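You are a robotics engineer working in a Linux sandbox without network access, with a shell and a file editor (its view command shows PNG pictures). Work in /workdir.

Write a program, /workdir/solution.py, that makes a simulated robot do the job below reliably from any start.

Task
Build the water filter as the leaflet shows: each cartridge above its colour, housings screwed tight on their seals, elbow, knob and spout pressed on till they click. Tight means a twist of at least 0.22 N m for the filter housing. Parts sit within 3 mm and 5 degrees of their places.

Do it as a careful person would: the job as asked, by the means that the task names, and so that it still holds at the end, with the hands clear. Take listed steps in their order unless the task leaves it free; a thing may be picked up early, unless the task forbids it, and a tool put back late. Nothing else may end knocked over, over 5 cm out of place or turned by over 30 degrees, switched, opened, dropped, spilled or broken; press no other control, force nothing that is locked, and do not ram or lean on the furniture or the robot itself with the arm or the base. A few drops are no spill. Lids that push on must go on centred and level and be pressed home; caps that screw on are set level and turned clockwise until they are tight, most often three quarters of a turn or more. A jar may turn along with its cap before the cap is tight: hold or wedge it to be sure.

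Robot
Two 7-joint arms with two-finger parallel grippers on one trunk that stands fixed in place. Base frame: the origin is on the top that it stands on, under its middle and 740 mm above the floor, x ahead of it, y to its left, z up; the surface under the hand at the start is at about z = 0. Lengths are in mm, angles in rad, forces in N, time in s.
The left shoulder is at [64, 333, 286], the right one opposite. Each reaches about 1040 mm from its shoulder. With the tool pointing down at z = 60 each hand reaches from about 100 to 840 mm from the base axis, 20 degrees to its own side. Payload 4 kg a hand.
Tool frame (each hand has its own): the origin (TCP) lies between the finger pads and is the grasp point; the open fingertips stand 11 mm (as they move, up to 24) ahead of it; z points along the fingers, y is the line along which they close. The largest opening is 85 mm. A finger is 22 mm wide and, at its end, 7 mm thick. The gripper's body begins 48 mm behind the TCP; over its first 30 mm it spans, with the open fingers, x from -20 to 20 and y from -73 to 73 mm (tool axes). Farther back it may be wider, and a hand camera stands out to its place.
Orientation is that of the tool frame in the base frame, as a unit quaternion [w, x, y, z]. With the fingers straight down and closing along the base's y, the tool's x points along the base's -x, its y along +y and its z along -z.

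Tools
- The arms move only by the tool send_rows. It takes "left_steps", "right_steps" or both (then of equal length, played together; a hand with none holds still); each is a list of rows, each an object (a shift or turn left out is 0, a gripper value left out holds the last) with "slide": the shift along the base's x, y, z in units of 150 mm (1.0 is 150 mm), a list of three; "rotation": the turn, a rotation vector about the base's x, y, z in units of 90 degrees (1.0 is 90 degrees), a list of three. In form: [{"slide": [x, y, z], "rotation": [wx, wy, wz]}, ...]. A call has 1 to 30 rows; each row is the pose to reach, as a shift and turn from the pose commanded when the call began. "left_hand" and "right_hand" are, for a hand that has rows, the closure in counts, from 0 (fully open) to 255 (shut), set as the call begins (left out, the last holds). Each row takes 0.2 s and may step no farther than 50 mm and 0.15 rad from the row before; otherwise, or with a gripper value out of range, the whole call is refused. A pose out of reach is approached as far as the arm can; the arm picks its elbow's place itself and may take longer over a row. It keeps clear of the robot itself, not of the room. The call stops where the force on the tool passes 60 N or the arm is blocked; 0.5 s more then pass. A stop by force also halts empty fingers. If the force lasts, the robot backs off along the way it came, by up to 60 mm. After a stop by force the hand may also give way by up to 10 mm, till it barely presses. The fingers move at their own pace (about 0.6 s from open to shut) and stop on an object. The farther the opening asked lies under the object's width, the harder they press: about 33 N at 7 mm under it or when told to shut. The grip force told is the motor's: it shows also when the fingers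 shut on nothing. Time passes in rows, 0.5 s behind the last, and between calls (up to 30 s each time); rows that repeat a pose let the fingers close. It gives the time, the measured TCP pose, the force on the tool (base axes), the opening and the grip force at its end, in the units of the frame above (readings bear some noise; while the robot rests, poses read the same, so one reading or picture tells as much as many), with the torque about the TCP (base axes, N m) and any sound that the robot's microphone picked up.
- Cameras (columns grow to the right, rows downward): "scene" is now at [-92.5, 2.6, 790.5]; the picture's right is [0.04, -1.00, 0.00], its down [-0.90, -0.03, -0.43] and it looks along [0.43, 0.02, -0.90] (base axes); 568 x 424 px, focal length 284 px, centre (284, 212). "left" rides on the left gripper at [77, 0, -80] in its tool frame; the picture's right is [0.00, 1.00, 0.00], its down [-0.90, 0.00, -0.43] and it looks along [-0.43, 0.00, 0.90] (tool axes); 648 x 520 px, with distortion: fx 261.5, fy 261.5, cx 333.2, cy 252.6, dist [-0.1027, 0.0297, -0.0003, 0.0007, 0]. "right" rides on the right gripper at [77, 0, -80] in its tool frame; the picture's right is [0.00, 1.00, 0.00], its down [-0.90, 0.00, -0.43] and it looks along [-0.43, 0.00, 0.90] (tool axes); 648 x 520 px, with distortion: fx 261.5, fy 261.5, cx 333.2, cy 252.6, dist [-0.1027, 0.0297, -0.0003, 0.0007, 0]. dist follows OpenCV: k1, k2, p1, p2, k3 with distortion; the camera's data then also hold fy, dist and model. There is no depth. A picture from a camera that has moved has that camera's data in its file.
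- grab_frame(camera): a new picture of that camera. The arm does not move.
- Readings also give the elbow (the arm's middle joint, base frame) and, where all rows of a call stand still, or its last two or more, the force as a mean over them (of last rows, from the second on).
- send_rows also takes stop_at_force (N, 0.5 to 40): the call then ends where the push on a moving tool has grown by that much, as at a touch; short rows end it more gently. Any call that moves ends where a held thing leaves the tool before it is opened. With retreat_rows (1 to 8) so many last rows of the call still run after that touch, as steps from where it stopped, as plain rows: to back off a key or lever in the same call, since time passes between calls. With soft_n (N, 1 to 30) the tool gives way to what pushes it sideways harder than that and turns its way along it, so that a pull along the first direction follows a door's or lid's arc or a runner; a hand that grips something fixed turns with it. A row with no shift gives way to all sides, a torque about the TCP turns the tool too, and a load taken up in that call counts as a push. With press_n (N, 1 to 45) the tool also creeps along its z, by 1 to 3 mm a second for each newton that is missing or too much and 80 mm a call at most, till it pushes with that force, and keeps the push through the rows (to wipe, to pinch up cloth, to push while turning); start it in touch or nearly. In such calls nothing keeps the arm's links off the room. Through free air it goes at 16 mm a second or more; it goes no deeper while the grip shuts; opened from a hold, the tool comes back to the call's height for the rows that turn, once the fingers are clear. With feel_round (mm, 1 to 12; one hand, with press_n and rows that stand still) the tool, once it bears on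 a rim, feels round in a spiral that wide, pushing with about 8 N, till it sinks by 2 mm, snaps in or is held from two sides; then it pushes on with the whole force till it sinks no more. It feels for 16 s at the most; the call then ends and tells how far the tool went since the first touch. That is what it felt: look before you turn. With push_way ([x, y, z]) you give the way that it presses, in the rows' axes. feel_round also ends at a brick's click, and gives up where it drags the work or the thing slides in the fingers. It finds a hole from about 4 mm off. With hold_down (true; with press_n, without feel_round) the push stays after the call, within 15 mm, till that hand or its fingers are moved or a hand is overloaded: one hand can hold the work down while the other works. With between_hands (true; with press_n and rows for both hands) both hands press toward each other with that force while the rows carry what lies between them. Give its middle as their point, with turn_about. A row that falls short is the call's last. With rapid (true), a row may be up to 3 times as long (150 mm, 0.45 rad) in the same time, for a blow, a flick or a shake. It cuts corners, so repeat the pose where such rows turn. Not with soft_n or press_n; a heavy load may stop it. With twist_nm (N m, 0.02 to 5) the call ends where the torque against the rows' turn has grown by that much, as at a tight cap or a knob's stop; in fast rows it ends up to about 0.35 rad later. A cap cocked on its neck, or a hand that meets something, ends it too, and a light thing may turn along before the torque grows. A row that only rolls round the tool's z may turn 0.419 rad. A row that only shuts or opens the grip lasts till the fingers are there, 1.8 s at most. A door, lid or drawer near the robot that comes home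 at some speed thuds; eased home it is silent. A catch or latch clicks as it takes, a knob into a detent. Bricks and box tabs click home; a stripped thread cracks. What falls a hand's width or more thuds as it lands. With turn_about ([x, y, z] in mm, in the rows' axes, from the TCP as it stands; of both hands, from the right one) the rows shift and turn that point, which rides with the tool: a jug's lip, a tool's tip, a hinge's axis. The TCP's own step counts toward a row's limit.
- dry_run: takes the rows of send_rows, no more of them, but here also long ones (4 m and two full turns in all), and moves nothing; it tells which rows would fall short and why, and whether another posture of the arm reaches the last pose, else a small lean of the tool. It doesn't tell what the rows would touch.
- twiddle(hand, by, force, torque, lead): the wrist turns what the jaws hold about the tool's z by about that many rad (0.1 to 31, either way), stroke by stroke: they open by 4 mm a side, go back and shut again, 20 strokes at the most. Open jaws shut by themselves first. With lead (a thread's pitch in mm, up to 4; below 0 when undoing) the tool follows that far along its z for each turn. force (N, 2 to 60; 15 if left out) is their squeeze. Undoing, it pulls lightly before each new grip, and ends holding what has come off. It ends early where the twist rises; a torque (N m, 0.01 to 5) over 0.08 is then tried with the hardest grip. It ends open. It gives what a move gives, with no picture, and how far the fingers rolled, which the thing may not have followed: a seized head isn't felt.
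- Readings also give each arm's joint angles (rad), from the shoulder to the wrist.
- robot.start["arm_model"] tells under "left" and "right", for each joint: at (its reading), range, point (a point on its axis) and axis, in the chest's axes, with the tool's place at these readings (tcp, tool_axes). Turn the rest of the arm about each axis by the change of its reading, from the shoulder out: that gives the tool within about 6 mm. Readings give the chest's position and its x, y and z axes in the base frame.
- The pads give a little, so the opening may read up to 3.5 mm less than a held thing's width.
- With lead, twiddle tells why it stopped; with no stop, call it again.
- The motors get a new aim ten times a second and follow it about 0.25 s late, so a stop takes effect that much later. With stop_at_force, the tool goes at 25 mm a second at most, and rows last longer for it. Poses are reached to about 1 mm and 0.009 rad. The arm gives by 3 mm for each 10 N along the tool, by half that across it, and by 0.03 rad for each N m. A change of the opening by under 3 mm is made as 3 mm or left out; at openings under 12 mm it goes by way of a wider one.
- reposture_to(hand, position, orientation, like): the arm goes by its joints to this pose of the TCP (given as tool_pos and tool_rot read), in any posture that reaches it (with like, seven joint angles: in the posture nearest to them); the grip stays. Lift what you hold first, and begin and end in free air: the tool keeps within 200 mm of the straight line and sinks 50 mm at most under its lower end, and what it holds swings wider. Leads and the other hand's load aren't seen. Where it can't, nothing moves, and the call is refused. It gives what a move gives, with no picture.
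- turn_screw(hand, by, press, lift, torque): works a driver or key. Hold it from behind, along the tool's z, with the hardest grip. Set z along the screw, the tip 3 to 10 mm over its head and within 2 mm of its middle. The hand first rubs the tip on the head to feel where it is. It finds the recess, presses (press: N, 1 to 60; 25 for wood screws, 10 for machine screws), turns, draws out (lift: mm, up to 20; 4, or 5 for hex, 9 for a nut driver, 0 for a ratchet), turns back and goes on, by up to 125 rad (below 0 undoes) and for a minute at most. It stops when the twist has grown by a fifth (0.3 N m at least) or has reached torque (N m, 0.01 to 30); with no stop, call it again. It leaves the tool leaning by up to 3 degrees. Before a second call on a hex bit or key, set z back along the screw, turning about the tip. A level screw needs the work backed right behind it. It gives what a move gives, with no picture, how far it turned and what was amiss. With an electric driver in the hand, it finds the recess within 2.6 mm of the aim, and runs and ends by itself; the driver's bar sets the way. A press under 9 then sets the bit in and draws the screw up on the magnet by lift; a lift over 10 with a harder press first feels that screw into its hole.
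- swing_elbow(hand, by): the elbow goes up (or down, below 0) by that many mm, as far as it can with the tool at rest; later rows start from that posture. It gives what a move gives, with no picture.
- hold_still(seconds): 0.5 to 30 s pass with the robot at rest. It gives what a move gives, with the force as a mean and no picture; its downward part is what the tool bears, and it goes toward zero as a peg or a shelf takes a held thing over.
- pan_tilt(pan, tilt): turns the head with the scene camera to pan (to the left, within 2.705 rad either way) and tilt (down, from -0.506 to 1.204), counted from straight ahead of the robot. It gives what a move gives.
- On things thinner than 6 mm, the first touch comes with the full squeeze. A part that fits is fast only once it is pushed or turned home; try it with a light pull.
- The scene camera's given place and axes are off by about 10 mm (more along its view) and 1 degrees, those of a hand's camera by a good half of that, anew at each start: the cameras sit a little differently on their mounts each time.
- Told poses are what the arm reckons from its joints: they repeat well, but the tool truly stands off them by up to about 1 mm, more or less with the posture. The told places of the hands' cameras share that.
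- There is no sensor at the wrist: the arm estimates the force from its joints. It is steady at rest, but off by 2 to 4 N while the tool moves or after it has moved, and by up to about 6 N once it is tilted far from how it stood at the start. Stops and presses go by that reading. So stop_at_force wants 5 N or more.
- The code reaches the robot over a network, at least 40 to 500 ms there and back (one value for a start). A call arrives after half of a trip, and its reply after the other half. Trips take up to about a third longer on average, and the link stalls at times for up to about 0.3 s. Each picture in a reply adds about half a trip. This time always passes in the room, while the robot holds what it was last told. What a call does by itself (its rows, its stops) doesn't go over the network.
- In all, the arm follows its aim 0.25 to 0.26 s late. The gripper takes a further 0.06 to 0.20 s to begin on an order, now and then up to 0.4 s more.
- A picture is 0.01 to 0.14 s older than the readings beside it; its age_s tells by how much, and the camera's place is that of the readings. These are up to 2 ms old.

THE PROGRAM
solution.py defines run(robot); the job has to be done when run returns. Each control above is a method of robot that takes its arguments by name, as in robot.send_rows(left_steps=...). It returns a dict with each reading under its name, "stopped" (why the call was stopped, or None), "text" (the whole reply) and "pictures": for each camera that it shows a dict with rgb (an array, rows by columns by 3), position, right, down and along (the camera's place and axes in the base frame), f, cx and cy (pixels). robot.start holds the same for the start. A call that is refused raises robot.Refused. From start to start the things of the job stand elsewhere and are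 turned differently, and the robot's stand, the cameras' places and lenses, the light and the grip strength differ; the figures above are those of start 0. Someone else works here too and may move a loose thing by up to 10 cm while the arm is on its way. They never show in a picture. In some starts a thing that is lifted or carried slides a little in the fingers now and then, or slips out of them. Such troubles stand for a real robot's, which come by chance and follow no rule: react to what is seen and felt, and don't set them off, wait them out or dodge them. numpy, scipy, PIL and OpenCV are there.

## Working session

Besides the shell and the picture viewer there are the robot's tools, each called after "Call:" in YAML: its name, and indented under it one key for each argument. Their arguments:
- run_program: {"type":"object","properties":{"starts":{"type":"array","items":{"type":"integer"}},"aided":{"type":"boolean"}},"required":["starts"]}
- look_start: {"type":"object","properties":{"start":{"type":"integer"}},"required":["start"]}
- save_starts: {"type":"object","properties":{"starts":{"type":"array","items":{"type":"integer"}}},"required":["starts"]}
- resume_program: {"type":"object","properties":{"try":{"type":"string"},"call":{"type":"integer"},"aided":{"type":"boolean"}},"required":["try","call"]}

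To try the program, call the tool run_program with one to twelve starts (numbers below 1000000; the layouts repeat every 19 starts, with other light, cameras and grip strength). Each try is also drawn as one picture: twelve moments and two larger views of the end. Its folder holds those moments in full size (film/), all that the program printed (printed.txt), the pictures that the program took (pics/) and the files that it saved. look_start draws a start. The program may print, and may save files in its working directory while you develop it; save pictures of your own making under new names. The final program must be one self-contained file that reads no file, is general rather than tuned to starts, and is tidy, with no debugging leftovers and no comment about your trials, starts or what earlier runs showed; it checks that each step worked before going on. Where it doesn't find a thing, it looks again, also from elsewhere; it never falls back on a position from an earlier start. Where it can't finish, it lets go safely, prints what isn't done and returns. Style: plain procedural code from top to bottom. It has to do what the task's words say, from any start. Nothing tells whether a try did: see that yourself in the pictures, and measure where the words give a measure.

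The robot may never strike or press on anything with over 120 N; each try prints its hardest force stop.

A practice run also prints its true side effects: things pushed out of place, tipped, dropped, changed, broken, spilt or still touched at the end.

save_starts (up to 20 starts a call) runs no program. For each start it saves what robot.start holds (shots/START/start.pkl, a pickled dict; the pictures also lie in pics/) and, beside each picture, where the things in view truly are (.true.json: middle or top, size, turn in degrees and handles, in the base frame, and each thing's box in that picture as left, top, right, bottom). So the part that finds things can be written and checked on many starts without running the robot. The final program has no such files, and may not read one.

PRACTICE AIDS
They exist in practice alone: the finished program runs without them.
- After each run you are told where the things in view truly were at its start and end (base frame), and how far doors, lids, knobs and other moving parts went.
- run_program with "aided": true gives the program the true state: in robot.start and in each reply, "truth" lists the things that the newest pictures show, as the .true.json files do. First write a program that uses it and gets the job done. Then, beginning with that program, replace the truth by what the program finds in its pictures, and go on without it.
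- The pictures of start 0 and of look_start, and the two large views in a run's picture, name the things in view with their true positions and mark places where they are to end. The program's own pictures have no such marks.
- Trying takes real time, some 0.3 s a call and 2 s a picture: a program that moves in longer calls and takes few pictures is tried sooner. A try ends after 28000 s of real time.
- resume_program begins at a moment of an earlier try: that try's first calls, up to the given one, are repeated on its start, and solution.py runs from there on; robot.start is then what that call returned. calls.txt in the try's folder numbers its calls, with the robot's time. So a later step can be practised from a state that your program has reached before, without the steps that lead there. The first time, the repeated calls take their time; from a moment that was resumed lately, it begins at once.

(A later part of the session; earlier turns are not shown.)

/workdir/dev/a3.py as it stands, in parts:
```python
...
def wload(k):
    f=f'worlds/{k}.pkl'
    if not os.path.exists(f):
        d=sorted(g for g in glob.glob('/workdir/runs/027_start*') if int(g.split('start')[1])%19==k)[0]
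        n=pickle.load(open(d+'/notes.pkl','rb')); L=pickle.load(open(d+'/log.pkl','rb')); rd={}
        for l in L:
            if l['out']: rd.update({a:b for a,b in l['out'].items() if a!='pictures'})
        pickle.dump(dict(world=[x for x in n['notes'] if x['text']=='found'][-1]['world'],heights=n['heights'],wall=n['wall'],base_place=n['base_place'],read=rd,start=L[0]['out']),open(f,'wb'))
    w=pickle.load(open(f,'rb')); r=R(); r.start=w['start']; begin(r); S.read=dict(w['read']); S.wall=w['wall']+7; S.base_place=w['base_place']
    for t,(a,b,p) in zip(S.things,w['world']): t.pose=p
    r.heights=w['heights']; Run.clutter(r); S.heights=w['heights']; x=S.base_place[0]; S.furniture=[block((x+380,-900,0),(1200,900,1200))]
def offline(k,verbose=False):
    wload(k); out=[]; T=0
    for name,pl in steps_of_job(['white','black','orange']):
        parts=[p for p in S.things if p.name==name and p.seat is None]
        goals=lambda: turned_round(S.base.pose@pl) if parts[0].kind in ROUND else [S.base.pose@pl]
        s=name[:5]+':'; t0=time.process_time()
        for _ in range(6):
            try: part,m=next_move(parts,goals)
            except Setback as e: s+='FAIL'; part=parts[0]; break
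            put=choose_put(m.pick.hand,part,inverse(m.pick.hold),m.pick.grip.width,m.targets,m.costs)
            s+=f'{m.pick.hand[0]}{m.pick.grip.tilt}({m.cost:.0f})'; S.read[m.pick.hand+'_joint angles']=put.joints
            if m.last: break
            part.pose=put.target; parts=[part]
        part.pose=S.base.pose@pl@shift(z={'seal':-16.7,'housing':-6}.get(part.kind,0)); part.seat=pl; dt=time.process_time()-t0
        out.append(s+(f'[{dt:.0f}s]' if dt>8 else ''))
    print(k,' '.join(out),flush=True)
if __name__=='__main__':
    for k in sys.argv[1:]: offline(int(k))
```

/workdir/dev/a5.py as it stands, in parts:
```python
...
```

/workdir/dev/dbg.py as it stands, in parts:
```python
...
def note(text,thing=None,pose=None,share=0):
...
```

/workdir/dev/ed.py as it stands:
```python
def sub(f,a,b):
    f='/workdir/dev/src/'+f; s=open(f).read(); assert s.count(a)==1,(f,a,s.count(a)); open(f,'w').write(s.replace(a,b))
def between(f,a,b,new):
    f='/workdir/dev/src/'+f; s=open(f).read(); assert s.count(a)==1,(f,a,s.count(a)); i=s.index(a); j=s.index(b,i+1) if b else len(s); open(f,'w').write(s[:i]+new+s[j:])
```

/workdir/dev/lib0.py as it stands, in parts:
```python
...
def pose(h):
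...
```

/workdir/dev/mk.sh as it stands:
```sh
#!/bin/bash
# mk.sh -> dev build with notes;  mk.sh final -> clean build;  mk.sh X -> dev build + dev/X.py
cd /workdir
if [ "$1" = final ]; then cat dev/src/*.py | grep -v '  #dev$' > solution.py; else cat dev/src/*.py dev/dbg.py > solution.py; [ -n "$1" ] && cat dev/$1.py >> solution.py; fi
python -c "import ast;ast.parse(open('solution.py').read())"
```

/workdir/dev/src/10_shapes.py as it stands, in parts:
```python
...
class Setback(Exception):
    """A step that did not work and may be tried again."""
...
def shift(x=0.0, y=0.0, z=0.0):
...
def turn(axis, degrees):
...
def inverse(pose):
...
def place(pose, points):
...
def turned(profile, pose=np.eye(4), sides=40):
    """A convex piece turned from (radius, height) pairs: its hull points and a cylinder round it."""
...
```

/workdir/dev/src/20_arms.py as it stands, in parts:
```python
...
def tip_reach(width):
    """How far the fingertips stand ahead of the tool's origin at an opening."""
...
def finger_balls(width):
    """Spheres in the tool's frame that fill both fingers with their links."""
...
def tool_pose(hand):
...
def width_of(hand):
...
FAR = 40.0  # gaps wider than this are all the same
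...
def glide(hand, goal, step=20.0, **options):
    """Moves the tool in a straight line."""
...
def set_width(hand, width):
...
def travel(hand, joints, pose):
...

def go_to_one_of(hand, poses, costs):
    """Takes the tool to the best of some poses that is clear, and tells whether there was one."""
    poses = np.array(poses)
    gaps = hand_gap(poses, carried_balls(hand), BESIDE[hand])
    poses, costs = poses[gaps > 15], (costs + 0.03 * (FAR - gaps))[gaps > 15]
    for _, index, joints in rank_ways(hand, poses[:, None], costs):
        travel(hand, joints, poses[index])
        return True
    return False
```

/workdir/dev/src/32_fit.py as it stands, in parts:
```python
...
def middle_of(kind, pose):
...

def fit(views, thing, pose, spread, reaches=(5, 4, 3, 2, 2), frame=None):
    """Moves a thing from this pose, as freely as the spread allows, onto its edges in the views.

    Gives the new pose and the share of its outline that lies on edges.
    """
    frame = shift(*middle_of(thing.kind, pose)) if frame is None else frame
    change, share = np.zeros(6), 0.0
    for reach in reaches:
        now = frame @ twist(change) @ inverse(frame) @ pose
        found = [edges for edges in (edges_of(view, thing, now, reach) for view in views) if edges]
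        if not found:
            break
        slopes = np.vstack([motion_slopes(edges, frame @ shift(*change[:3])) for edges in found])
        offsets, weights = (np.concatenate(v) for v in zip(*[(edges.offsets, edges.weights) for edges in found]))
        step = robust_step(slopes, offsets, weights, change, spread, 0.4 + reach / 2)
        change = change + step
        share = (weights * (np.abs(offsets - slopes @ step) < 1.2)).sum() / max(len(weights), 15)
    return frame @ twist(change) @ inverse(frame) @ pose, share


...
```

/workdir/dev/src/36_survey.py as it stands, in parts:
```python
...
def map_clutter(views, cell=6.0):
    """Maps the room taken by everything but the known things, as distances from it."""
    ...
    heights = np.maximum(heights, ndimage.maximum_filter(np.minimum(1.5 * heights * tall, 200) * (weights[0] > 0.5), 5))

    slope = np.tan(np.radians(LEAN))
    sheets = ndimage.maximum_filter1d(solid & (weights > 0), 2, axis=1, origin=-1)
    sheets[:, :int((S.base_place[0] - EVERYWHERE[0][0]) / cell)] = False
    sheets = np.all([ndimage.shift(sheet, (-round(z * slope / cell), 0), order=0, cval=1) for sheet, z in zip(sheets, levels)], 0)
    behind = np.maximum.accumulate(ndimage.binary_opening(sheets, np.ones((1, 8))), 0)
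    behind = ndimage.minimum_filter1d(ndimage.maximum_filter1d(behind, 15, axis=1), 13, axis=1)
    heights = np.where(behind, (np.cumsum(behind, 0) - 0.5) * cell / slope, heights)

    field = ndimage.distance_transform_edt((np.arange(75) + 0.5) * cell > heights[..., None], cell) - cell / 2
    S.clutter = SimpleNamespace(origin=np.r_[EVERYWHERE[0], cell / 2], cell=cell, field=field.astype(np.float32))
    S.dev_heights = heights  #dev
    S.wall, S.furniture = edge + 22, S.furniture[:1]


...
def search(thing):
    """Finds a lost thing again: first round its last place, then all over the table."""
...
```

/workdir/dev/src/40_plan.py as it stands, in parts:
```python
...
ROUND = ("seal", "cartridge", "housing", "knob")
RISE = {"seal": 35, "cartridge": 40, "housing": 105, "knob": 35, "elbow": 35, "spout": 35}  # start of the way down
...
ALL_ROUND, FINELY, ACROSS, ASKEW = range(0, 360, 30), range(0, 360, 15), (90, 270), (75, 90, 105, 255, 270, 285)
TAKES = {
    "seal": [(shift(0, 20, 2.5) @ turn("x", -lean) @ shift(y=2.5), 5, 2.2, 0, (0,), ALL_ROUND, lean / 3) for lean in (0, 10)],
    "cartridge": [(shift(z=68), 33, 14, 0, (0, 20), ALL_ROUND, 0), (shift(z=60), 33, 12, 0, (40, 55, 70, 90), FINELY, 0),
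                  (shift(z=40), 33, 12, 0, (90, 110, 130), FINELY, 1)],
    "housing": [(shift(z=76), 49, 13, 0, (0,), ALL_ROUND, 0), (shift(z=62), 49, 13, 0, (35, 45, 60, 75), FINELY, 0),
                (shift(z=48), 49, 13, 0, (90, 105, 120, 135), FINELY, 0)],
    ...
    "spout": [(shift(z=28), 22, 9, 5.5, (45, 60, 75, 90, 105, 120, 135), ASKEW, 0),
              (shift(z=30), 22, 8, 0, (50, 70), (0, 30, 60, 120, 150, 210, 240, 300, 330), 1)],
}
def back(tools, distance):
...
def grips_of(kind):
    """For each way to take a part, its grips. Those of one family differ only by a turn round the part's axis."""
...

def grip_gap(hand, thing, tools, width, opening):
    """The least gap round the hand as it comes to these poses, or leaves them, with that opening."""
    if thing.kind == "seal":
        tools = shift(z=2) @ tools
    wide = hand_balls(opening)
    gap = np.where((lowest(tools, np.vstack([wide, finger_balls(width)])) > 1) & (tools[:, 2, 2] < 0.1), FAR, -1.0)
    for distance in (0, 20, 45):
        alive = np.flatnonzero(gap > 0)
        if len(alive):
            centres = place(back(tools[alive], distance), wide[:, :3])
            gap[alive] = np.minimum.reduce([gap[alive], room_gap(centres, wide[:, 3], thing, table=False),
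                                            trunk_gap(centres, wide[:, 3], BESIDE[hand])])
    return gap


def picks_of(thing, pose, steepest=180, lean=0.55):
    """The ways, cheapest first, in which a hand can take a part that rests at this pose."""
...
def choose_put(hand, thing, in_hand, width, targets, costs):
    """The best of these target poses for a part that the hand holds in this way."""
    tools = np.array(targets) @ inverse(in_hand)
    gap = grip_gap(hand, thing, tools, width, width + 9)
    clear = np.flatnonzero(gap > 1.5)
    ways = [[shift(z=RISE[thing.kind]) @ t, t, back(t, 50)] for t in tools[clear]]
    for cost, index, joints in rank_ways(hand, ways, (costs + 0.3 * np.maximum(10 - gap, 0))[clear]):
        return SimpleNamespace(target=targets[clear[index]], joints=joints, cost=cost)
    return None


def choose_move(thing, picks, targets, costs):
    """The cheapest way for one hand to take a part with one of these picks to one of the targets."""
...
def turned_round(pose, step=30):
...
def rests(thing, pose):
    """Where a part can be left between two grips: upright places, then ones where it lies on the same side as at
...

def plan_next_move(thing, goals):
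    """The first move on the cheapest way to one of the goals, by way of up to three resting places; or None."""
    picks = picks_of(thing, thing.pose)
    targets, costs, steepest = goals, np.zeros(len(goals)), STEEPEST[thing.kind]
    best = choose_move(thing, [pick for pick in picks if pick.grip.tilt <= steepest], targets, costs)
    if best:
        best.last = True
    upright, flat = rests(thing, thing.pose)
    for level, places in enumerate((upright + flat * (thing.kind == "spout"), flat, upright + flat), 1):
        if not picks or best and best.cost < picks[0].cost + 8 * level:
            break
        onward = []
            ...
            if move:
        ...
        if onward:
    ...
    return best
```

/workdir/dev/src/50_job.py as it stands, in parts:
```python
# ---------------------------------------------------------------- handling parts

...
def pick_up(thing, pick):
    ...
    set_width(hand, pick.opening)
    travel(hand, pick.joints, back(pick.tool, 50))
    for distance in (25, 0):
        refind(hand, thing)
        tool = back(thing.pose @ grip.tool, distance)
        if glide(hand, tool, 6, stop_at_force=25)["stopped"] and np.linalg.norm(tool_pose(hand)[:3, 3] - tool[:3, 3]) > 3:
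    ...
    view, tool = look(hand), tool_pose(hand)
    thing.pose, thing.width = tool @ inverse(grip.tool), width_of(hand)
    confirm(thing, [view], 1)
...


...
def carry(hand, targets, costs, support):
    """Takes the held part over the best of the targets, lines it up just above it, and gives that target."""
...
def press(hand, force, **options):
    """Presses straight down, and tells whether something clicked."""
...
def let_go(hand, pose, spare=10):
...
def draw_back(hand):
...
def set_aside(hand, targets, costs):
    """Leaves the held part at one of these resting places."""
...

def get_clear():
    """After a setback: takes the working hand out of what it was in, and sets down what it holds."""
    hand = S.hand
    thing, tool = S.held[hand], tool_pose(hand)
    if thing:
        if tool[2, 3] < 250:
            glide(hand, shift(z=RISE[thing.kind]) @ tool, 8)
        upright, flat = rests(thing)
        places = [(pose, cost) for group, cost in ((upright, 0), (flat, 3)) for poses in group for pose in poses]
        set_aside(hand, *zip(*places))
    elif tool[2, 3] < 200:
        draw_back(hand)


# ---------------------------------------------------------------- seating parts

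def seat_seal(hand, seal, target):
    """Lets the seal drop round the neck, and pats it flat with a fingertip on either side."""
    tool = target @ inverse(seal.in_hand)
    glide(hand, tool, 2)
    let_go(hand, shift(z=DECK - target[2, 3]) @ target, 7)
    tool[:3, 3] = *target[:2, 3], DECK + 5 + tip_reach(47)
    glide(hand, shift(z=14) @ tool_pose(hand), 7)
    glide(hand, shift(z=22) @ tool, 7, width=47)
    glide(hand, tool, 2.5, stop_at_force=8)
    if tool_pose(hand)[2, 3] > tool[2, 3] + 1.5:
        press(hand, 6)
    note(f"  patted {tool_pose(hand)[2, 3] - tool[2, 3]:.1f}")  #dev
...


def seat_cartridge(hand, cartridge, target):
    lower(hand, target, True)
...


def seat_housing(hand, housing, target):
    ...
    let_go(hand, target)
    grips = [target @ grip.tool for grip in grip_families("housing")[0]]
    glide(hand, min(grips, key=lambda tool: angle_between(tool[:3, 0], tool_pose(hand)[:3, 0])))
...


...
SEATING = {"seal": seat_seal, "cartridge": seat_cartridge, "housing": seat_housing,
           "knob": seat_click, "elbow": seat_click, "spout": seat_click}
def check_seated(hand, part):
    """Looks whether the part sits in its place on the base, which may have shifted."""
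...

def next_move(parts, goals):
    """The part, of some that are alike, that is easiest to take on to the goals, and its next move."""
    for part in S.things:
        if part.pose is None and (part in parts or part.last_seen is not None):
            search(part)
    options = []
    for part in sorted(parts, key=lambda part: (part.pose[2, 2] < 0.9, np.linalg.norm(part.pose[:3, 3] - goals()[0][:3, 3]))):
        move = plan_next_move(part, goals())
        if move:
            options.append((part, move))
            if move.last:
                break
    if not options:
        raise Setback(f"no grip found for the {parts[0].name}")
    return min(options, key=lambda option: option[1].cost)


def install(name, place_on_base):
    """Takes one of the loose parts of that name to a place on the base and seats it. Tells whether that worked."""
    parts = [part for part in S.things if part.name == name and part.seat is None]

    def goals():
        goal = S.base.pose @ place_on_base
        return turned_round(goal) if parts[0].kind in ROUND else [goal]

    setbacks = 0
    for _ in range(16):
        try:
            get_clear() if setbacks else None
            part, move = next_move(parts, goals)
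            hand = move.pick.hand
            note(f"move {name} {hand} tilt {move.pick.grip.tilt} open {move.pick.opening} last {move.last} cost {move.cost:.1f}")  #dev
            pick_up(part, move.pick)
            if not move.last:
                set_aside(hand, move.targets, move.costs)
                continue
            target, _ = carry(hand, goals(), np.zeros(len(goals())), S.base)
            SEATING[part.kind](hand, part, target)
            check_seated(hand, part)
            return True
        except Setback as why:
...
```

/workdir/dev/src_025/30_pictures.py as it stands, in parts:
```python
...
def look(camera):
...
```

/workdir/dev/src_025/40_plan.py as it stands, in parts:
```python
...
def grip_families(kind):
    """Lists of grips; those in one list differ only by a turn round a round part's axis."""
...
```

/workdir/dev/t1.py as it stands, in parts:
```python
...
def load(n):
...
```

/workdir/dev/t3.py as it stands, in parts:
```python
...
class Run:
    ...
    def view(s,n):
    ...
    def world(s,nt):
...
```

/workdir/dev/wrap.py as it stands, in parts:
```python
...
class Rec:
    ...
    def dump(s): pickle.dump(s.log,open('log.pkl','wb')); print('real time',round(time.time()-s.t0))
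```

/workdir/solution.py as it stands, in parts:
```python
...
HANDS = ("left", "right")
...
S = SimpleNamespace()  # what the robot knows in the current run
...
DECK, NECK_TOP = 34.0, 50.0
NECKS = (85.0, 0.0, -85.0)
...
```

View /workdir/v.png

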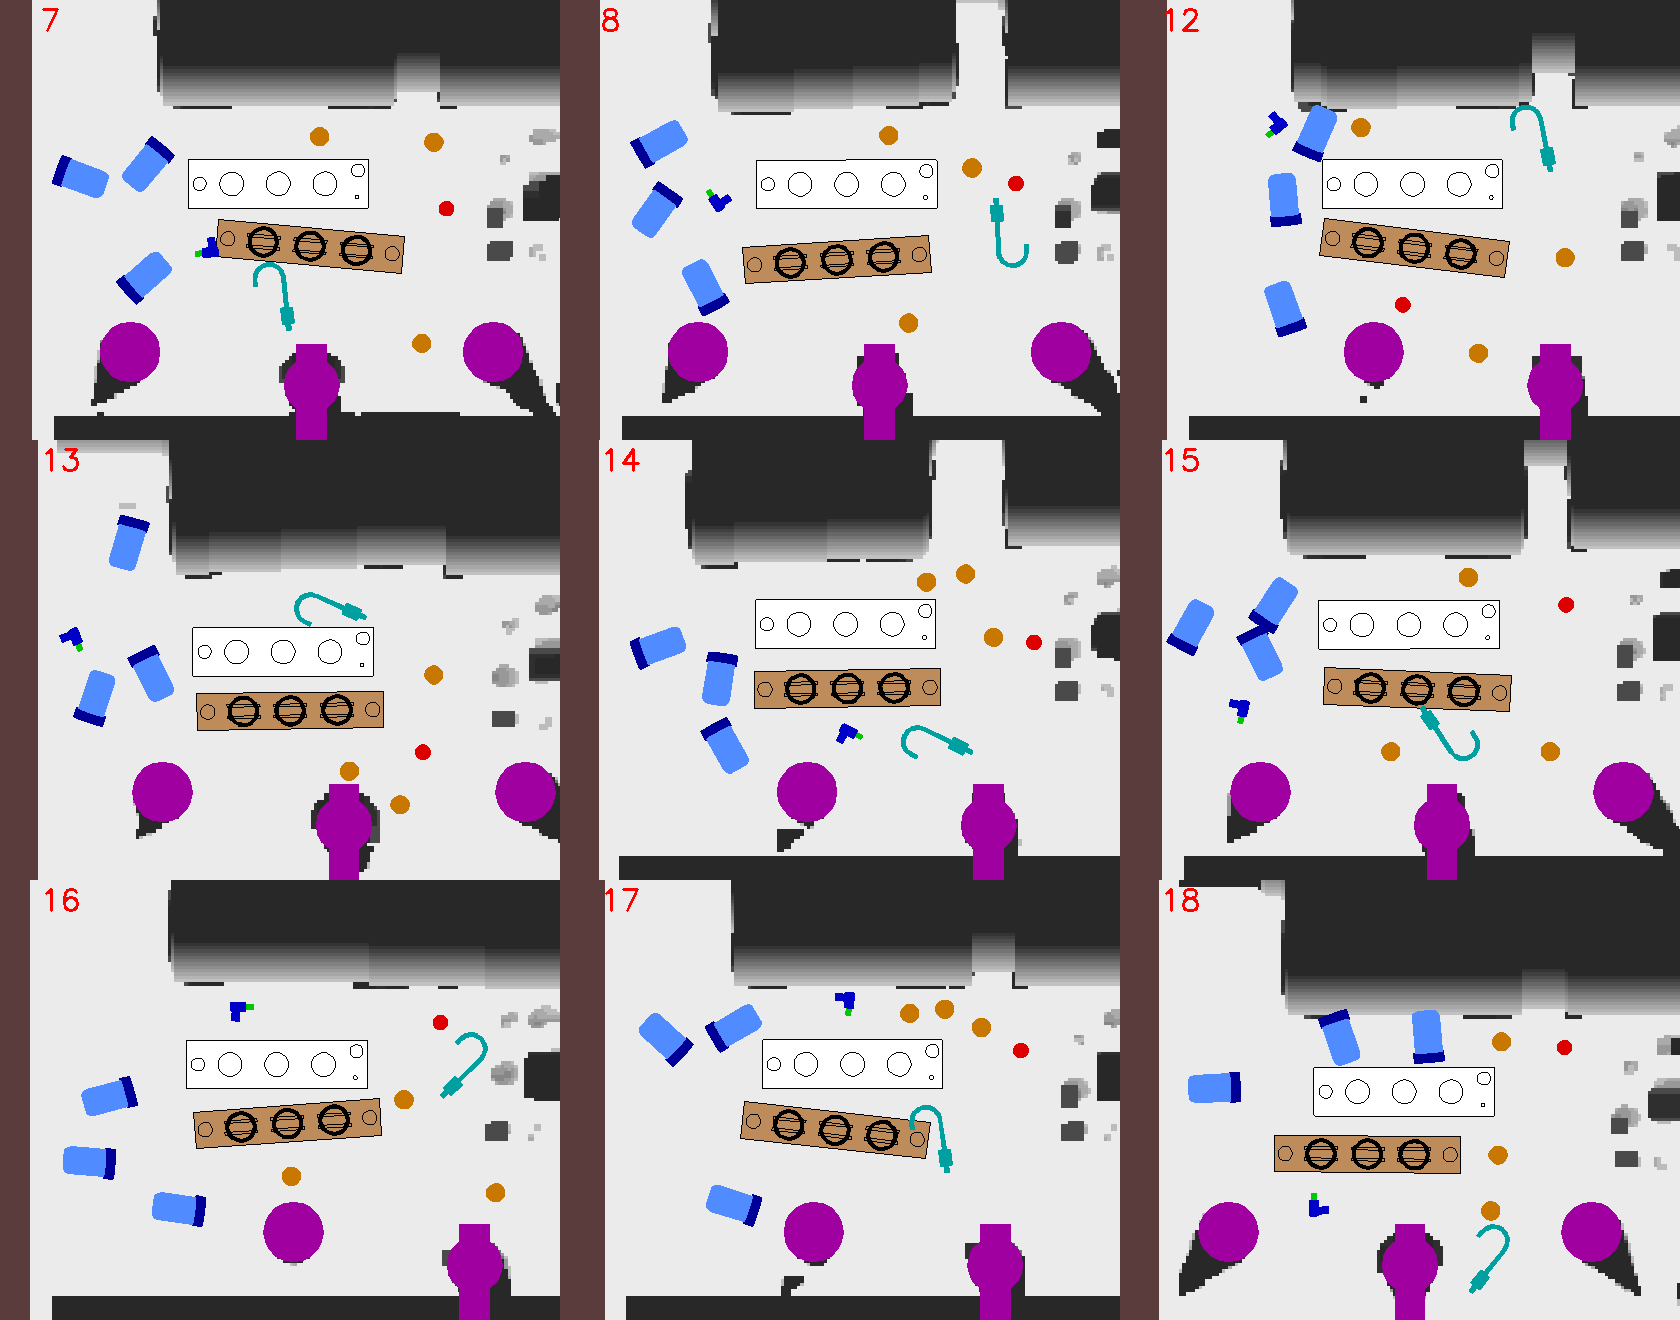

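```bash
cd /workdir/dev; python - <<'E'
from ed import *
sub('40_plan.py','''(0, 30, 60, 120, 150, 210, 240, 300, 330), 1)],''','''(0, 30, 60, 120, 150, 210, 240, 300, 330), 1),
              *[(shift(z=z), 7, 7, 4, (70, 90, 110), ASKEW, 8) for z in (58, 85)]],''')
sub('40_plan.py','finger_balls(width)])) > 1) &','finger_balls(width)])) > floor) &')
sub('40_plan.py','def grip_gap(hand, thing, tools, width, opening):','def grip_gap(hand, thing, tools, width, opening, floor=1):')
sub('40_plan.py','gap = grip_gap(hand, thing, tools, width, width + 9)','gap = grip_gap(hand, thing, tools, width, width + 9, -1)')
sub('36_survey.py','''    heights = np.where(behind, (np''','''    heights = np.where(ndimage.maximum_filter(behind, (7, 5)), np.minimum(heights, 8), heights)
    heights = np.where(behind, (np''')
E
sed -i 's/for k in sys.argv\[1:\]: offline/for k in sys.argv[1:]: offline/' a3.py
cat > a6.py <<'E'
exec(open('a2.py').read().split("if __name__")[0])
for n in sys.argv[1:]:
    r=Run(n); nt=[x for x in r.notes if x['text']=='found'][-1]; f=f'worlds/{int(n.split("start")[1])%19}.pkl'
    w=pickle.load(open(f,'rb')) if os.path.exists(f) else dict(world=nt['world'],base_place=S.base_place,start=S.robot.start)
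    r.world(dict(world=w['world'],held={})); V=[r.view(i) for i in r.pics]; V=[v for v in V if v.camera!='scene'][:12]; S.furniture=[None]; map_clutter(V)
    w.update(heights=S.dev_heights,wall=S.wall,read=dict(S.read)); pickle.dump(w,open(f,'wb'))
E
sed -i "s/w\['wall'\]+7/w['wall']/" a3.py
(python a6.py 026_start{19,20,21,22,23,24,25,26,27,28} & python a6.py 027_start{29,30,31,32,33,34,35,36,37}; wait); python a5.py | grep -v ' 6 \['
```

```text
1 elbow 0 [207.88 343.78   9.22] ['r(3, 90, 180, 270)6', 'r(3, 90, 0, 270)7', 'r(3, 110, 180, 270)7', 'r(3, 110, 0, 270)8'] 4
1 elbow 11 [207.88 343.78   9.22] ['r(3, 110, 180, 270)5', 'r(3, 110, 0, 270)6', 'r(3, 90, 180, 270)6', 'r(3, 90, 0, 270)6'] 4
1 spout 0 [341.75 116.57  13.77] ['l(2, 90, 180, 255)16', 'r(2, 90, 0, 255)16', 'l(2, 90, 0, 255)16', 'r(2, 90, 180, 255)16'] 4
1 spout 11 [341.75 116.57  13.77] ['l(2, 90, 180, 255)16', 'r(2, 90, 0, 255)16', 'l(2, 90, 0, 255)16', 'r(2, 90, 180, 255)16'] 4
5 spout 0 [506.81  66.99  14.63] ['l(2, 90, 180, 270)11', 'l(2, 70, 180, 270)11', 'l(3, 90, 180, 270)11', 'r(2, 90, 180, 270)11', 'l(2, 70, 0, 270)11', 'r(2, 70, 0, 270)11', 'r(3, 90, 180, 270)11'] 22
5 spout 11 [506.81  66.99  14.63] ['r(2, 90, 0, 270)11', 'l(2, 90, 0, 270)11', 'l(3, 110, 180, 270)13', 'l(2, 110, 180, 270)13', 'r(3, 90, 0, 270)13', 'l(3, 90, 0, 270)13', 'r(3, 110, 180, 270)13'] 10
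6 spout 0 [511.31 -65.21  14.27] ['l(2, 70, 180, 270)11', 'r(3, 90, 180, 270)11', 'l(2, 70, 0, 270)11', 'l(3, 90, 180, 270)11', 'r(3, 90, 0, 270)11', 'l(3, 90, 0, 270)11', 'r(2, 70, 180, 270)12'] 12
6 spout 11 [511.31 -65.21  14.27] ['l(0, 45, 180, 270)3', 'l(0, 60, 180, 270)3', 'l(0, 45, 0, 270)3', 'l(0, 60, 0, 270)3', 'l(0, 75, 180, 270)4', 'r(0, 75, 180, 270)4', 'r(0, 90, 180, 285)4'] 44
13 spout 0 [376.47 -39.24  13.29] ['r(0, 90, 180, 285)8', 'l(0, 90, 0, 285)8', 'r(0, 90, 0, 285)8', 'l(0, 90, 180, 285)8', 'l(2, 70, 0, 270)11', 'l(2, 90, 0, 270)11', 'l(3, 90, 0, 270)11'] 32
13 spout 11 [376.47 -39.24  13.29] ['r(0, 90, 180, 285)8', 'l(0, 90, 0, 285)8', 'r(0, 90, 0, 285)8', 'l(0, 90, 180, 285)8', 'l(2, 70, 0, 270)11', 'l(3, 90, 0, 270)11', 'r(2, 70, 180, 270)11'] 16
4 housing 0 [455.69 220.44  27.66] ['r(1, 75, 0, 0)4', 'l(1, 75, 0, 0)5', 'l(2, 90, 180, 0)5', 'r(2, 90, 0, 0)5', 'l(2, 90, 0, 0)5', 'l(2, 105, 180, 0)5', 'l(2, 105, 0, 0)6'] 13
4 housing 11 [455.69 220.44  27.66] ['l(1, 75, 180, 0)4', 'r(1, 75, 0, 0)4', 'l(1, 60, 180, 0)5', 'l(1, 75, 0, 0)5', 'r(1, 75, 180, 0)5', 'r(1, 60, 0, 0)5', 'l(2, 90, 180, 0)5'] 20
3 seal 0 [263.49 391.93  16.  ] ['r(1, 0, 180, 0)8', 'r(1, 0, 0, 0)8', 'l(1, 0, 0, 0)8', 'l(1, 0, 180, 0)9'] 4
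16 seal 0 [250.94 425.22  16.  ] ['l(1, 0, 0, 0)8', 'l(1, 0, 180, 0)8'] 2
```

```bash
cd /workdir/dev; python - <<'E'
from ed import *
sub('40_plan.py','''*[(shift(z=z), 7, 7, 4, (70, 90, 110), ASKEW, 8) for z in (58, 85)]],''','''*[(shift(x, 0, z), 7, 7, 4, (70, 90, 110), ASKEW, 8 + x / 20) for x, z in ((0, 58), (0, 85), (51.6, 95))]],''')
E
(python a3.py 0 1 2 3 4 5 6 7 8 9 > o1.txt 2>&1 & python a3.py 10 11 12 13 14 15 16 17 18 > o2.txt 2>&1; wait); cat o1.txt o2.txt | sed 's/seal://g; s/housi:/H:/g; s/white:\|black:\|orang:/C:/g'
```

```text
Still running in the background as job /tmp/bash_jobs.1000/07a5f48673c4 (pid 5646).
```

```bash
cd /workdir/dev; python - <<'E'
from ed import *
sub('50_job.py','travel(hand, pick.joints, back(pick.tool, 50))','travel(hand, pick.joints, back(thing.pose @ pick.hold, 50))')
sub('50_job.py','tool = back(thing.pose @ grip.tool, distance)','tool = back(thing.pose @ pick.hold, distance)')
sub('50_job.py','tool @ inverse(grip.tool), width_of(hand)','tool @ inverse(pick.hold), width_of(hand)')
between('50_job.py','def get_clear():','# ----------------','''def get_clear():
    """After a setback: takes the working hand out of what it was in, and sets down what it holds."""
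    hand = S.hand
    thing, tool = S.held[hand], tool_pose(hand)
    if thing:
        if tool[2, 3] < 250:
            glide(hand, shift(z=RISE[thing.kind]) @ tool, 8)
        upright, flat = rests(thing, tool @ thing.in_hand)
        places = [(pose, cost) for group, cost in ((upright, 0), (flat, 3)) for poses in group for pose in poses]
        set_aside(hand, *zip(*places))
    elif tool[2, 3] < 200:
        draw_back(hand)


def give_up():
    """Leaves the hands empty; a part that finds no resting place is set down on what is under it."""
    try:
        get_clear()
    except Setback:
        hand = S.hand
        if S.held[hand]:
            glide(hand, shift(z=-tool_pose(hand)[2, 3]) @ tool_pose(hand), 5, stop_at_force=8)
            let_go(hand, None)
        draw_back(hand)


''')
between('50_job.py','def seat_seal','def seat_cartridge','''def lies_flat(hand, seal):
    share = fit([look(hand)], seal, seal.pose, [1, 1, 0.1, 0.1, 0.1, 0.1], (4, 3, 2, 2))[1]
    note("flat", seal, seal.pose, share)  #dev
    return share > 0.85


def seat_seal(hand, seal, target):
    """Lets the seal drop round the neck. If it hangs askew, two fingertips beside the neck pat it down."""
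    glide(hand, target @ inverse(seal.in_hand), 2)
    let_go(hand, shift(z=DECK - target[2, 3]) @ target, 7)
    draw_back(hand)
    if not lies_flat(hand, seal):
        tilts = np.repeat([0, -15, 15], 12)
        tools = [pose @ turn("y", 180 - tilt) @ shift(z=-tip_reach(47)) for pose, tilt in zip(turned_round(seal.pose) * 3, tilts)]
        set_width(hand, 47)
        if go_to_one_of(hand, shift(z=40) @ tools, np.abs(tilts) / 5, 5):
            glide(hand, shift(z=-33) @ tool_pose(hand), 2.5, stop_at_force=8)
            press(hand, 6)
            glide(hand, shift(z=50) @ tool_pose(hand), 10)


''')
sub('20_arms.py','def go_to_one_of(hand, poses, costs):','def go_to_one_of(hand, poses, costs, margin=15):')
sub('20_arms.py','poses[gaps > 15], (costs + 0.03 * (FAR - gaps))[gaps > 15]','poses[gaps > margin], (costs + 0.03 * (FAR - gaps))[gaps > margin]')
sub('50_job.py','grip_families("housing")[0]','grips_of("housing")[0]')
between('50_job.py','def next_move(','# ----------------','''def next_move(parts, goals):
    """The part, of some that are alike, that is easiest to take on to the goals, and its next move.

    If none can be gripped, a loose part next to one is to be moved out of the way.
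    """
    for part in S.things:
        if part.pose is None and (part in parts or part.last_seen is not None):
            search(part)
    options = []
    for part in sorted(parts, key=lambda part: (part.pose[2, 2] < 0.9, distance_between(part, S.base))):
        if not any(move and move.last for _, move in options):
            options.append((part, plan_next_move(part, goals())))
    for other in sorted(S.things, key=lambda other: distance_between(other, parts[0])):
        near = other.kind in TAKES and other.seat is None and other not in parts and distance_between(other, parts[0]) < 130
        if near and not any(move for _, move in options):
            upright, flat = rests(other, other.pose)
            places = [pose for poses in upright + flat for pose in poses]
            options.append((other, choose_move(other, picks_of(other, other.pose), places, np.zeros(len(places)))))
    options = [(part, move) for part, move in options if move]
    if not options:
        raise Setback(f"no grip found for the {parts[0].name}")
    return min(options, key=lambda option: option[1].cost)


def install(name, place_on_base):
    """Takes one of the loose parts of that name to a place on the base and seats it. Tells whether that worked."""
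    parts = [part for part in S.things if part.name == name and part.seat is None]

    def goals():
        goal = S.base.pose @ place_on_base
        return turned_round(goal) if parts[0].kind in ROUND else [goal]

    setbacks, stuck = 0, False
    for _ in range(16):
        try:
            if stuck:
                get_clear()
            stuck = False
            part, move = next_move(parts, goals)
            hand = move.pick.hand
            note(f"move {part.name} {hand} {move.pick.grip.family} open {move.pick.opening} last {move.last} cost {move.cost:.1f}")  #dev
            pick_up(part, move.pick)
            if move.last:
                SEATING[part.kind](hand, part, carry(hand, goals(), np.zeros(len(goals())), S.base)[0])
                check_seated(hand, part)
                return True
            set_aside(hand, move.targets, move.costs)
            parts = [part] if part in parts else parts
        except Setback as why:
            print(f"{name}: {why}")
            note(f"SETBACK {why}")  #dev
            setbacks, stuck = setbacks + 1, True
            if setbacks > 6:
                break
    return False


''')
sub('50_job.py','''            get_clear()
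        for hand in HANDS:''','''            give_up()
        for hand in HANDS:''')
sub('32_fit.py','def fit(views','''def distance_between(thing, other):
    if thing.pose is None or other.pose is None:
        return np.inf
    return np.linalg.norm(middle_of(thing.kind, thing.pose) - middle_of(other.kind, other.pose))


def fit(views''')
E
sleep 200; cat o1.txt o2.txt | sed 's/seal://g; s/housi:/H:/g; s/white:\|black:\|orang:/C:/g'
```

```text
0 r0(6) r0(5) l0(6) C:r0(1) C:r20(2) C:l0(1) H:l75(14)l0(2)[17s] H:l90(18)l60(9)r0(1)[18s] H:r90(18)r60(9)r0(2)[11s] knob:l0(2) elbow:r45(13)r0(2) spout:r60(15)r45(6)[15s]
1 r0(6) l0(6) l0(5) C:l20(2) C:l0(1) C:r0(1) H:r60(10)l0(1)[11s] H:r60(10)l0(1) H:r45(11)l0(1) knob:l20(2) elbow:r110(23)l45(12)r0(2)[14s] spout:l90(38)l45(17)r50(6)[34s]
2 r0(6) r0(5) l0(6) C:l20(1) C:r0(1) C:l0(1) H:r60(10)l0(1)[8s] H:l75(14)l0(2) H:r120(19)l60(9)l0(2)[11s] knob:l0(2) elbow:r90(23)l65(23)r45(13)l0(3)[30s] spout:r45(6)
3 l0(11) r0(10) r0(6) C:l0(1) C:r20(2) C:r0(1) H:l45(9)l0(1)[9s] H:l75(13)l0(2)[9s] H:l120(20)r60(10)l0(2)[8s] knob:l32(5) elbow:l90(28)r45(14)l30(4)[26s] spout:l45(5)
4 r0(6) r0(5) l0(6) C:l20(1) C:l0(1) C:l0(1) H:l35(8)r0(1) H:r60(11)l0(1) H:l60(11)l0(1) knob:l0(1) elbow:r30(11)r0(2) spout:r45(6)
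5 r0(6) r0(5) r0(5) C:r20(2) C:l0(1) C:l0(1) H:r45(8)l0(1)[9s] H:l60(9)l0(1)[9s] H:r60(11)l0(1) knob:l0(1) elbow:l90(21)r45(12)l0(2)[23s] spout:l90(22)r45(6)[20s]
6 r0(6) r0(5) r0(5) C:r0(1) C:r0(1) C:r0(1) H:l75(13)l0(1)[10s] H:l75(14)l0(1) H:l75(14)l0(1) knob:r0(1) elbow:l90(21)l45(12)r0(2)[17s] spout:l60(15)r45(6)[17s]
7 r0(6) r0(5) l0(6) C:r0(1) C:l20(1) C:r0(1) H:r45(8)l0(1)[9s] H:r60(9)l0(1) H:r75(14)l0(1) knob:l0(2) elbow:r45(15)l0(2) spout:r45(6)
8 r0(6) r0(5) r0(5) C:r0(1) C:l0(2) C:r0(1) H:l75(9)l0(1)[13s] H:l45(10)l0(1)[10s] H:l120(18)r60(9)r0(1)[12s] knob:l0(1) elbow:r65(15)l0(2)[8s] spout:l75(14)r45(6)[10s]
9 r0(6) r0(5) r0(5) C:l0(2) C:r0(1) C:l0(1) H:r75(10)l0(1)[10s] H:r75(10)l0(1)[9s] H:l60(12)l0(1) knob:l0(1) elbow:l130(24)r45(12)r0(2)[18s] spout:r45(6)
10 r0(6) r0(6) r0(5) C:r20(2) C:l20(1) C:l0(1) H:r45(10)l0(2) H:r75(11)r0(1) H:l60(11)l0(1) knob:r20(2) elbow:l90(32)r30(18)l15(4)[43s] spout:l45(8)
11 r0(6) r0(5) r0(5) C:r0(1) C:r0(1) C:l0(1) H:l60(9)r0(1)[10s] H:l60(9)r0(1)[8s] H:r105(18)l60(9)r0(1)[9s] knob:l0(1) elbow:r45(13)l0(3) spout:r45(6)
12 r0(10) r0(6) r0(6) C:l20(2) C:r0(1) C:l0(1) H:l45(10)l0(2)[10s] H:l60(10)l0(2)[8s] H:l90(18)r60(9)l0(1)[10s] knob:r20(3) elbow:l90(23)r45(14)l30(5)[28s] spout:r75(8)
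13 r0(6) r0(5) r0(5) C:r20(2) C:l20(2) C:l40(2) H:l45(10)r0(1)[9s] H:l60(12)l0(2) H:r60(13)l0(1) knob:l0(1) elbow:l110(25)l30(13)l0(3)[18s] spout:l90(22)r60(9)
14 r0(10) r0(6) r0(6) C:r20(2) C:r0(1) C:r0(1) H:l45(11)l0(2)[10s] H:l75(14)r0(2)[9s] H:l120(20)l45(10)r0(1)[11s] knob:r20(2) elbow:r115(25)r45(15)l15(4)[32s] spout:r45(7)
15 r0(6) r0(5) r0(5) C:r0(1) C:r0(1) C:l0(1) H:l60(9)l0(1)[9s] H:r35(10)r0(1)[8s] H:l60(11)r0(1) knob:l0(2) elbow:l45(12)r0(2) spout:r90(17)r45(7)[13s]
16 l0(11) r0(10) r0(6) C:r40(3) C:l20(1) C:l0(2) H:l60(11)l0(3)[14s] H:l90(19)r60(10)l0(2)[18s] H:l90(19)r60(10)l0(2)[15s] knob:r0(2) elbow:l65(24)r65(15)l30(4)[33s] spout:r60(13)r45(5)[11s]
17 l0(11) r0(6) r0(5) C:l0(2) C:r0(1) C:r0(1) H:l60(12)l0(2)[8s] H:l60(13)l0(2) H:l75(14)r0(1) knob:r0(1) elbow:FAIL spout:r60(14)r45(5)[9s]
18 r0(6) r0(5) r0(5) C:l0(2) C:l20(1) C:r0(1) H:l90(18)r60(9)l0(1)[21s] H:l90(19)r60(9)l0(1)[16s] H:r105(19)r60(10)l0(1)[10s] knob:l0(2) elbow:l30(15)l0(2) spout:l90(15)r45(7)[12s]
```

```bash
cd /workdir/dev; python - <<'E'
from ed import *
sub('40_plan.py','def plan_next_move(','''def resting_places(thing, pose):
    """All poses at which a part may be left for a while, and their costs."""
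    upright, flat = rests(thing, pose)
    groups = (upright, 0 if thing.kind in ROUND else 8), (flat, 4)
    places = [(rest, cost) for group, cost in groups for poses in group for rest in poses]
    return [rest for rest, _ in places], np.array([cost for _, cost in places], float)


def plan_clearing(thing):
    """A move that takes a part from where it is to a free place, or None."""
    targets, costs = resting_places(thing, thing.pose)
    return choose_move(thing, picks_of(thing, thing.pose), targets, costs) if targets else None


def gets_walled_in(thing):
    """Whether a part lies so near the base that it could not be gripped once the housings stand."""
    if (np.abs(place(inverse(S.base.pose), middle_of(thing.kind, thing.pose)[None])[0, :2]) > (160, 210)).any():
        return False
    furniture = S.furniture
    S.furniture = furniture + [turned([(27.2, DECK), (27.2, 131)], S.base.pose @ shift(y=y)) for y in NECKS]
    picks, S.furniture = picks_of(thing, thing.pose), furniture
    return len(picks) < 2


def plan_next_move(''')
between('50_job.py','        upright, flat = rests(thing, tool @','    elif tool','''        set_aside(hand, *resting_places(thing, tool @ thing.in_hand))
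''')
between('50_job.py','def next_move(','def install','''def next_move(parts, goals):
    """The part, of some that are alike, that is easiest to take on to the goals, and its next move.

    Other loose parts are moved first if they would get walled in, or if they leave no room for a grip.
    """
    for part in S.things:
        if part.pose is None and (part in parts or part.last_seen is not None):
            search(part)
    others = [other for other in S.things if other.kind in TAKES and other.pose is not None and other.seat is None
              and other not in parts]
    for other in others if parts[0].kind == "cartridge" else ():
        move = other.kind != "cartridge" and gets_walled_in(other) and plan_clearing(other)
        if move:
            return other, move
    options = []
    for part in sorted(parts, key=lambda part: (part.pose[2, 2] < 0.9, distance_between(part, S.base))):
        if not any(move and move.last for _, move in options):
            options.append((part, plan_next_move(part, goals())))
    for other in sorted(others, key=lambda other: distance_between(other, parts[0])):
        if not any(move for _, move in options) and distance_between(other, parts[0]) < 130:
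            options.append((other, plan_clearing(other)))
    options = [(part, move) for part, move in options if move]
    if not options:
        raise Setback(f"no grip found for the {parts[0].name}")
    return min(options, key=lambda option: option[1].cost)


''')
s=open('a3.py').read().replace("parts=[part]\n","parts=[part] if part in parts else parts; s+='<'+part.name[:5]+'>' if part not in parts else ''\n"); open('a3.py','w').write(s)
E
(python a3.py 17 1 & python a3.py 18 5; wait)| sed 's/seal://g; s/housi:/H:/g; s/white:\|black:\|orang:/C:/g'; ./mk.sh
```

```text
17 r0(10) r0(6) r0(7) C:l90(8)<elbow>l20(2) C:r0(1) C:l0(1) H:l60(12)l0(2)[13s] H:l60(13)r0(2)[12s] H:l75(14)r0(1) knob:r0(1) elbow:l90(24)r30(14)l30(4)[27s] spout:l60(15)l45(5)[8s]
18 l0(6) r0(6) r0(5) C:r90(8)<housi>l0(2) C:l20(1) C:l0(1) H:l60(12)l0(1)[14s] H:l90(19)r60(9)l0(1)[19s] H:r105(19)r60(10)l0(1)[10s] knob:l0(2) elbow:r30(11)r0(2) spout:l90(15)r45(7)[17s]
5 r0(6) r0(5) r0(5) C:r20(2) C:l0(1) C:l0(1) H:r45(8)l0(1)[9s] H:l60(9)l0(1) H:r60(11)l0(1) knob:l0(1) elbow:l90(21)r45(12)l0(2)[16s] spout:l90(22)r45(6)[14s]
1 r0(6) l0(6) l0(5) C:l20(2) C:l0(1) C:r0(1) H:r60(10)l0(1)[13s] H:r60(10)l0(1) H:r45(11)l0(1) knob:l20(2) elbow:r110(23)l45(12)r0(2)[15s] spout:l90(38)l45(17)r50(6)[33s]
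```

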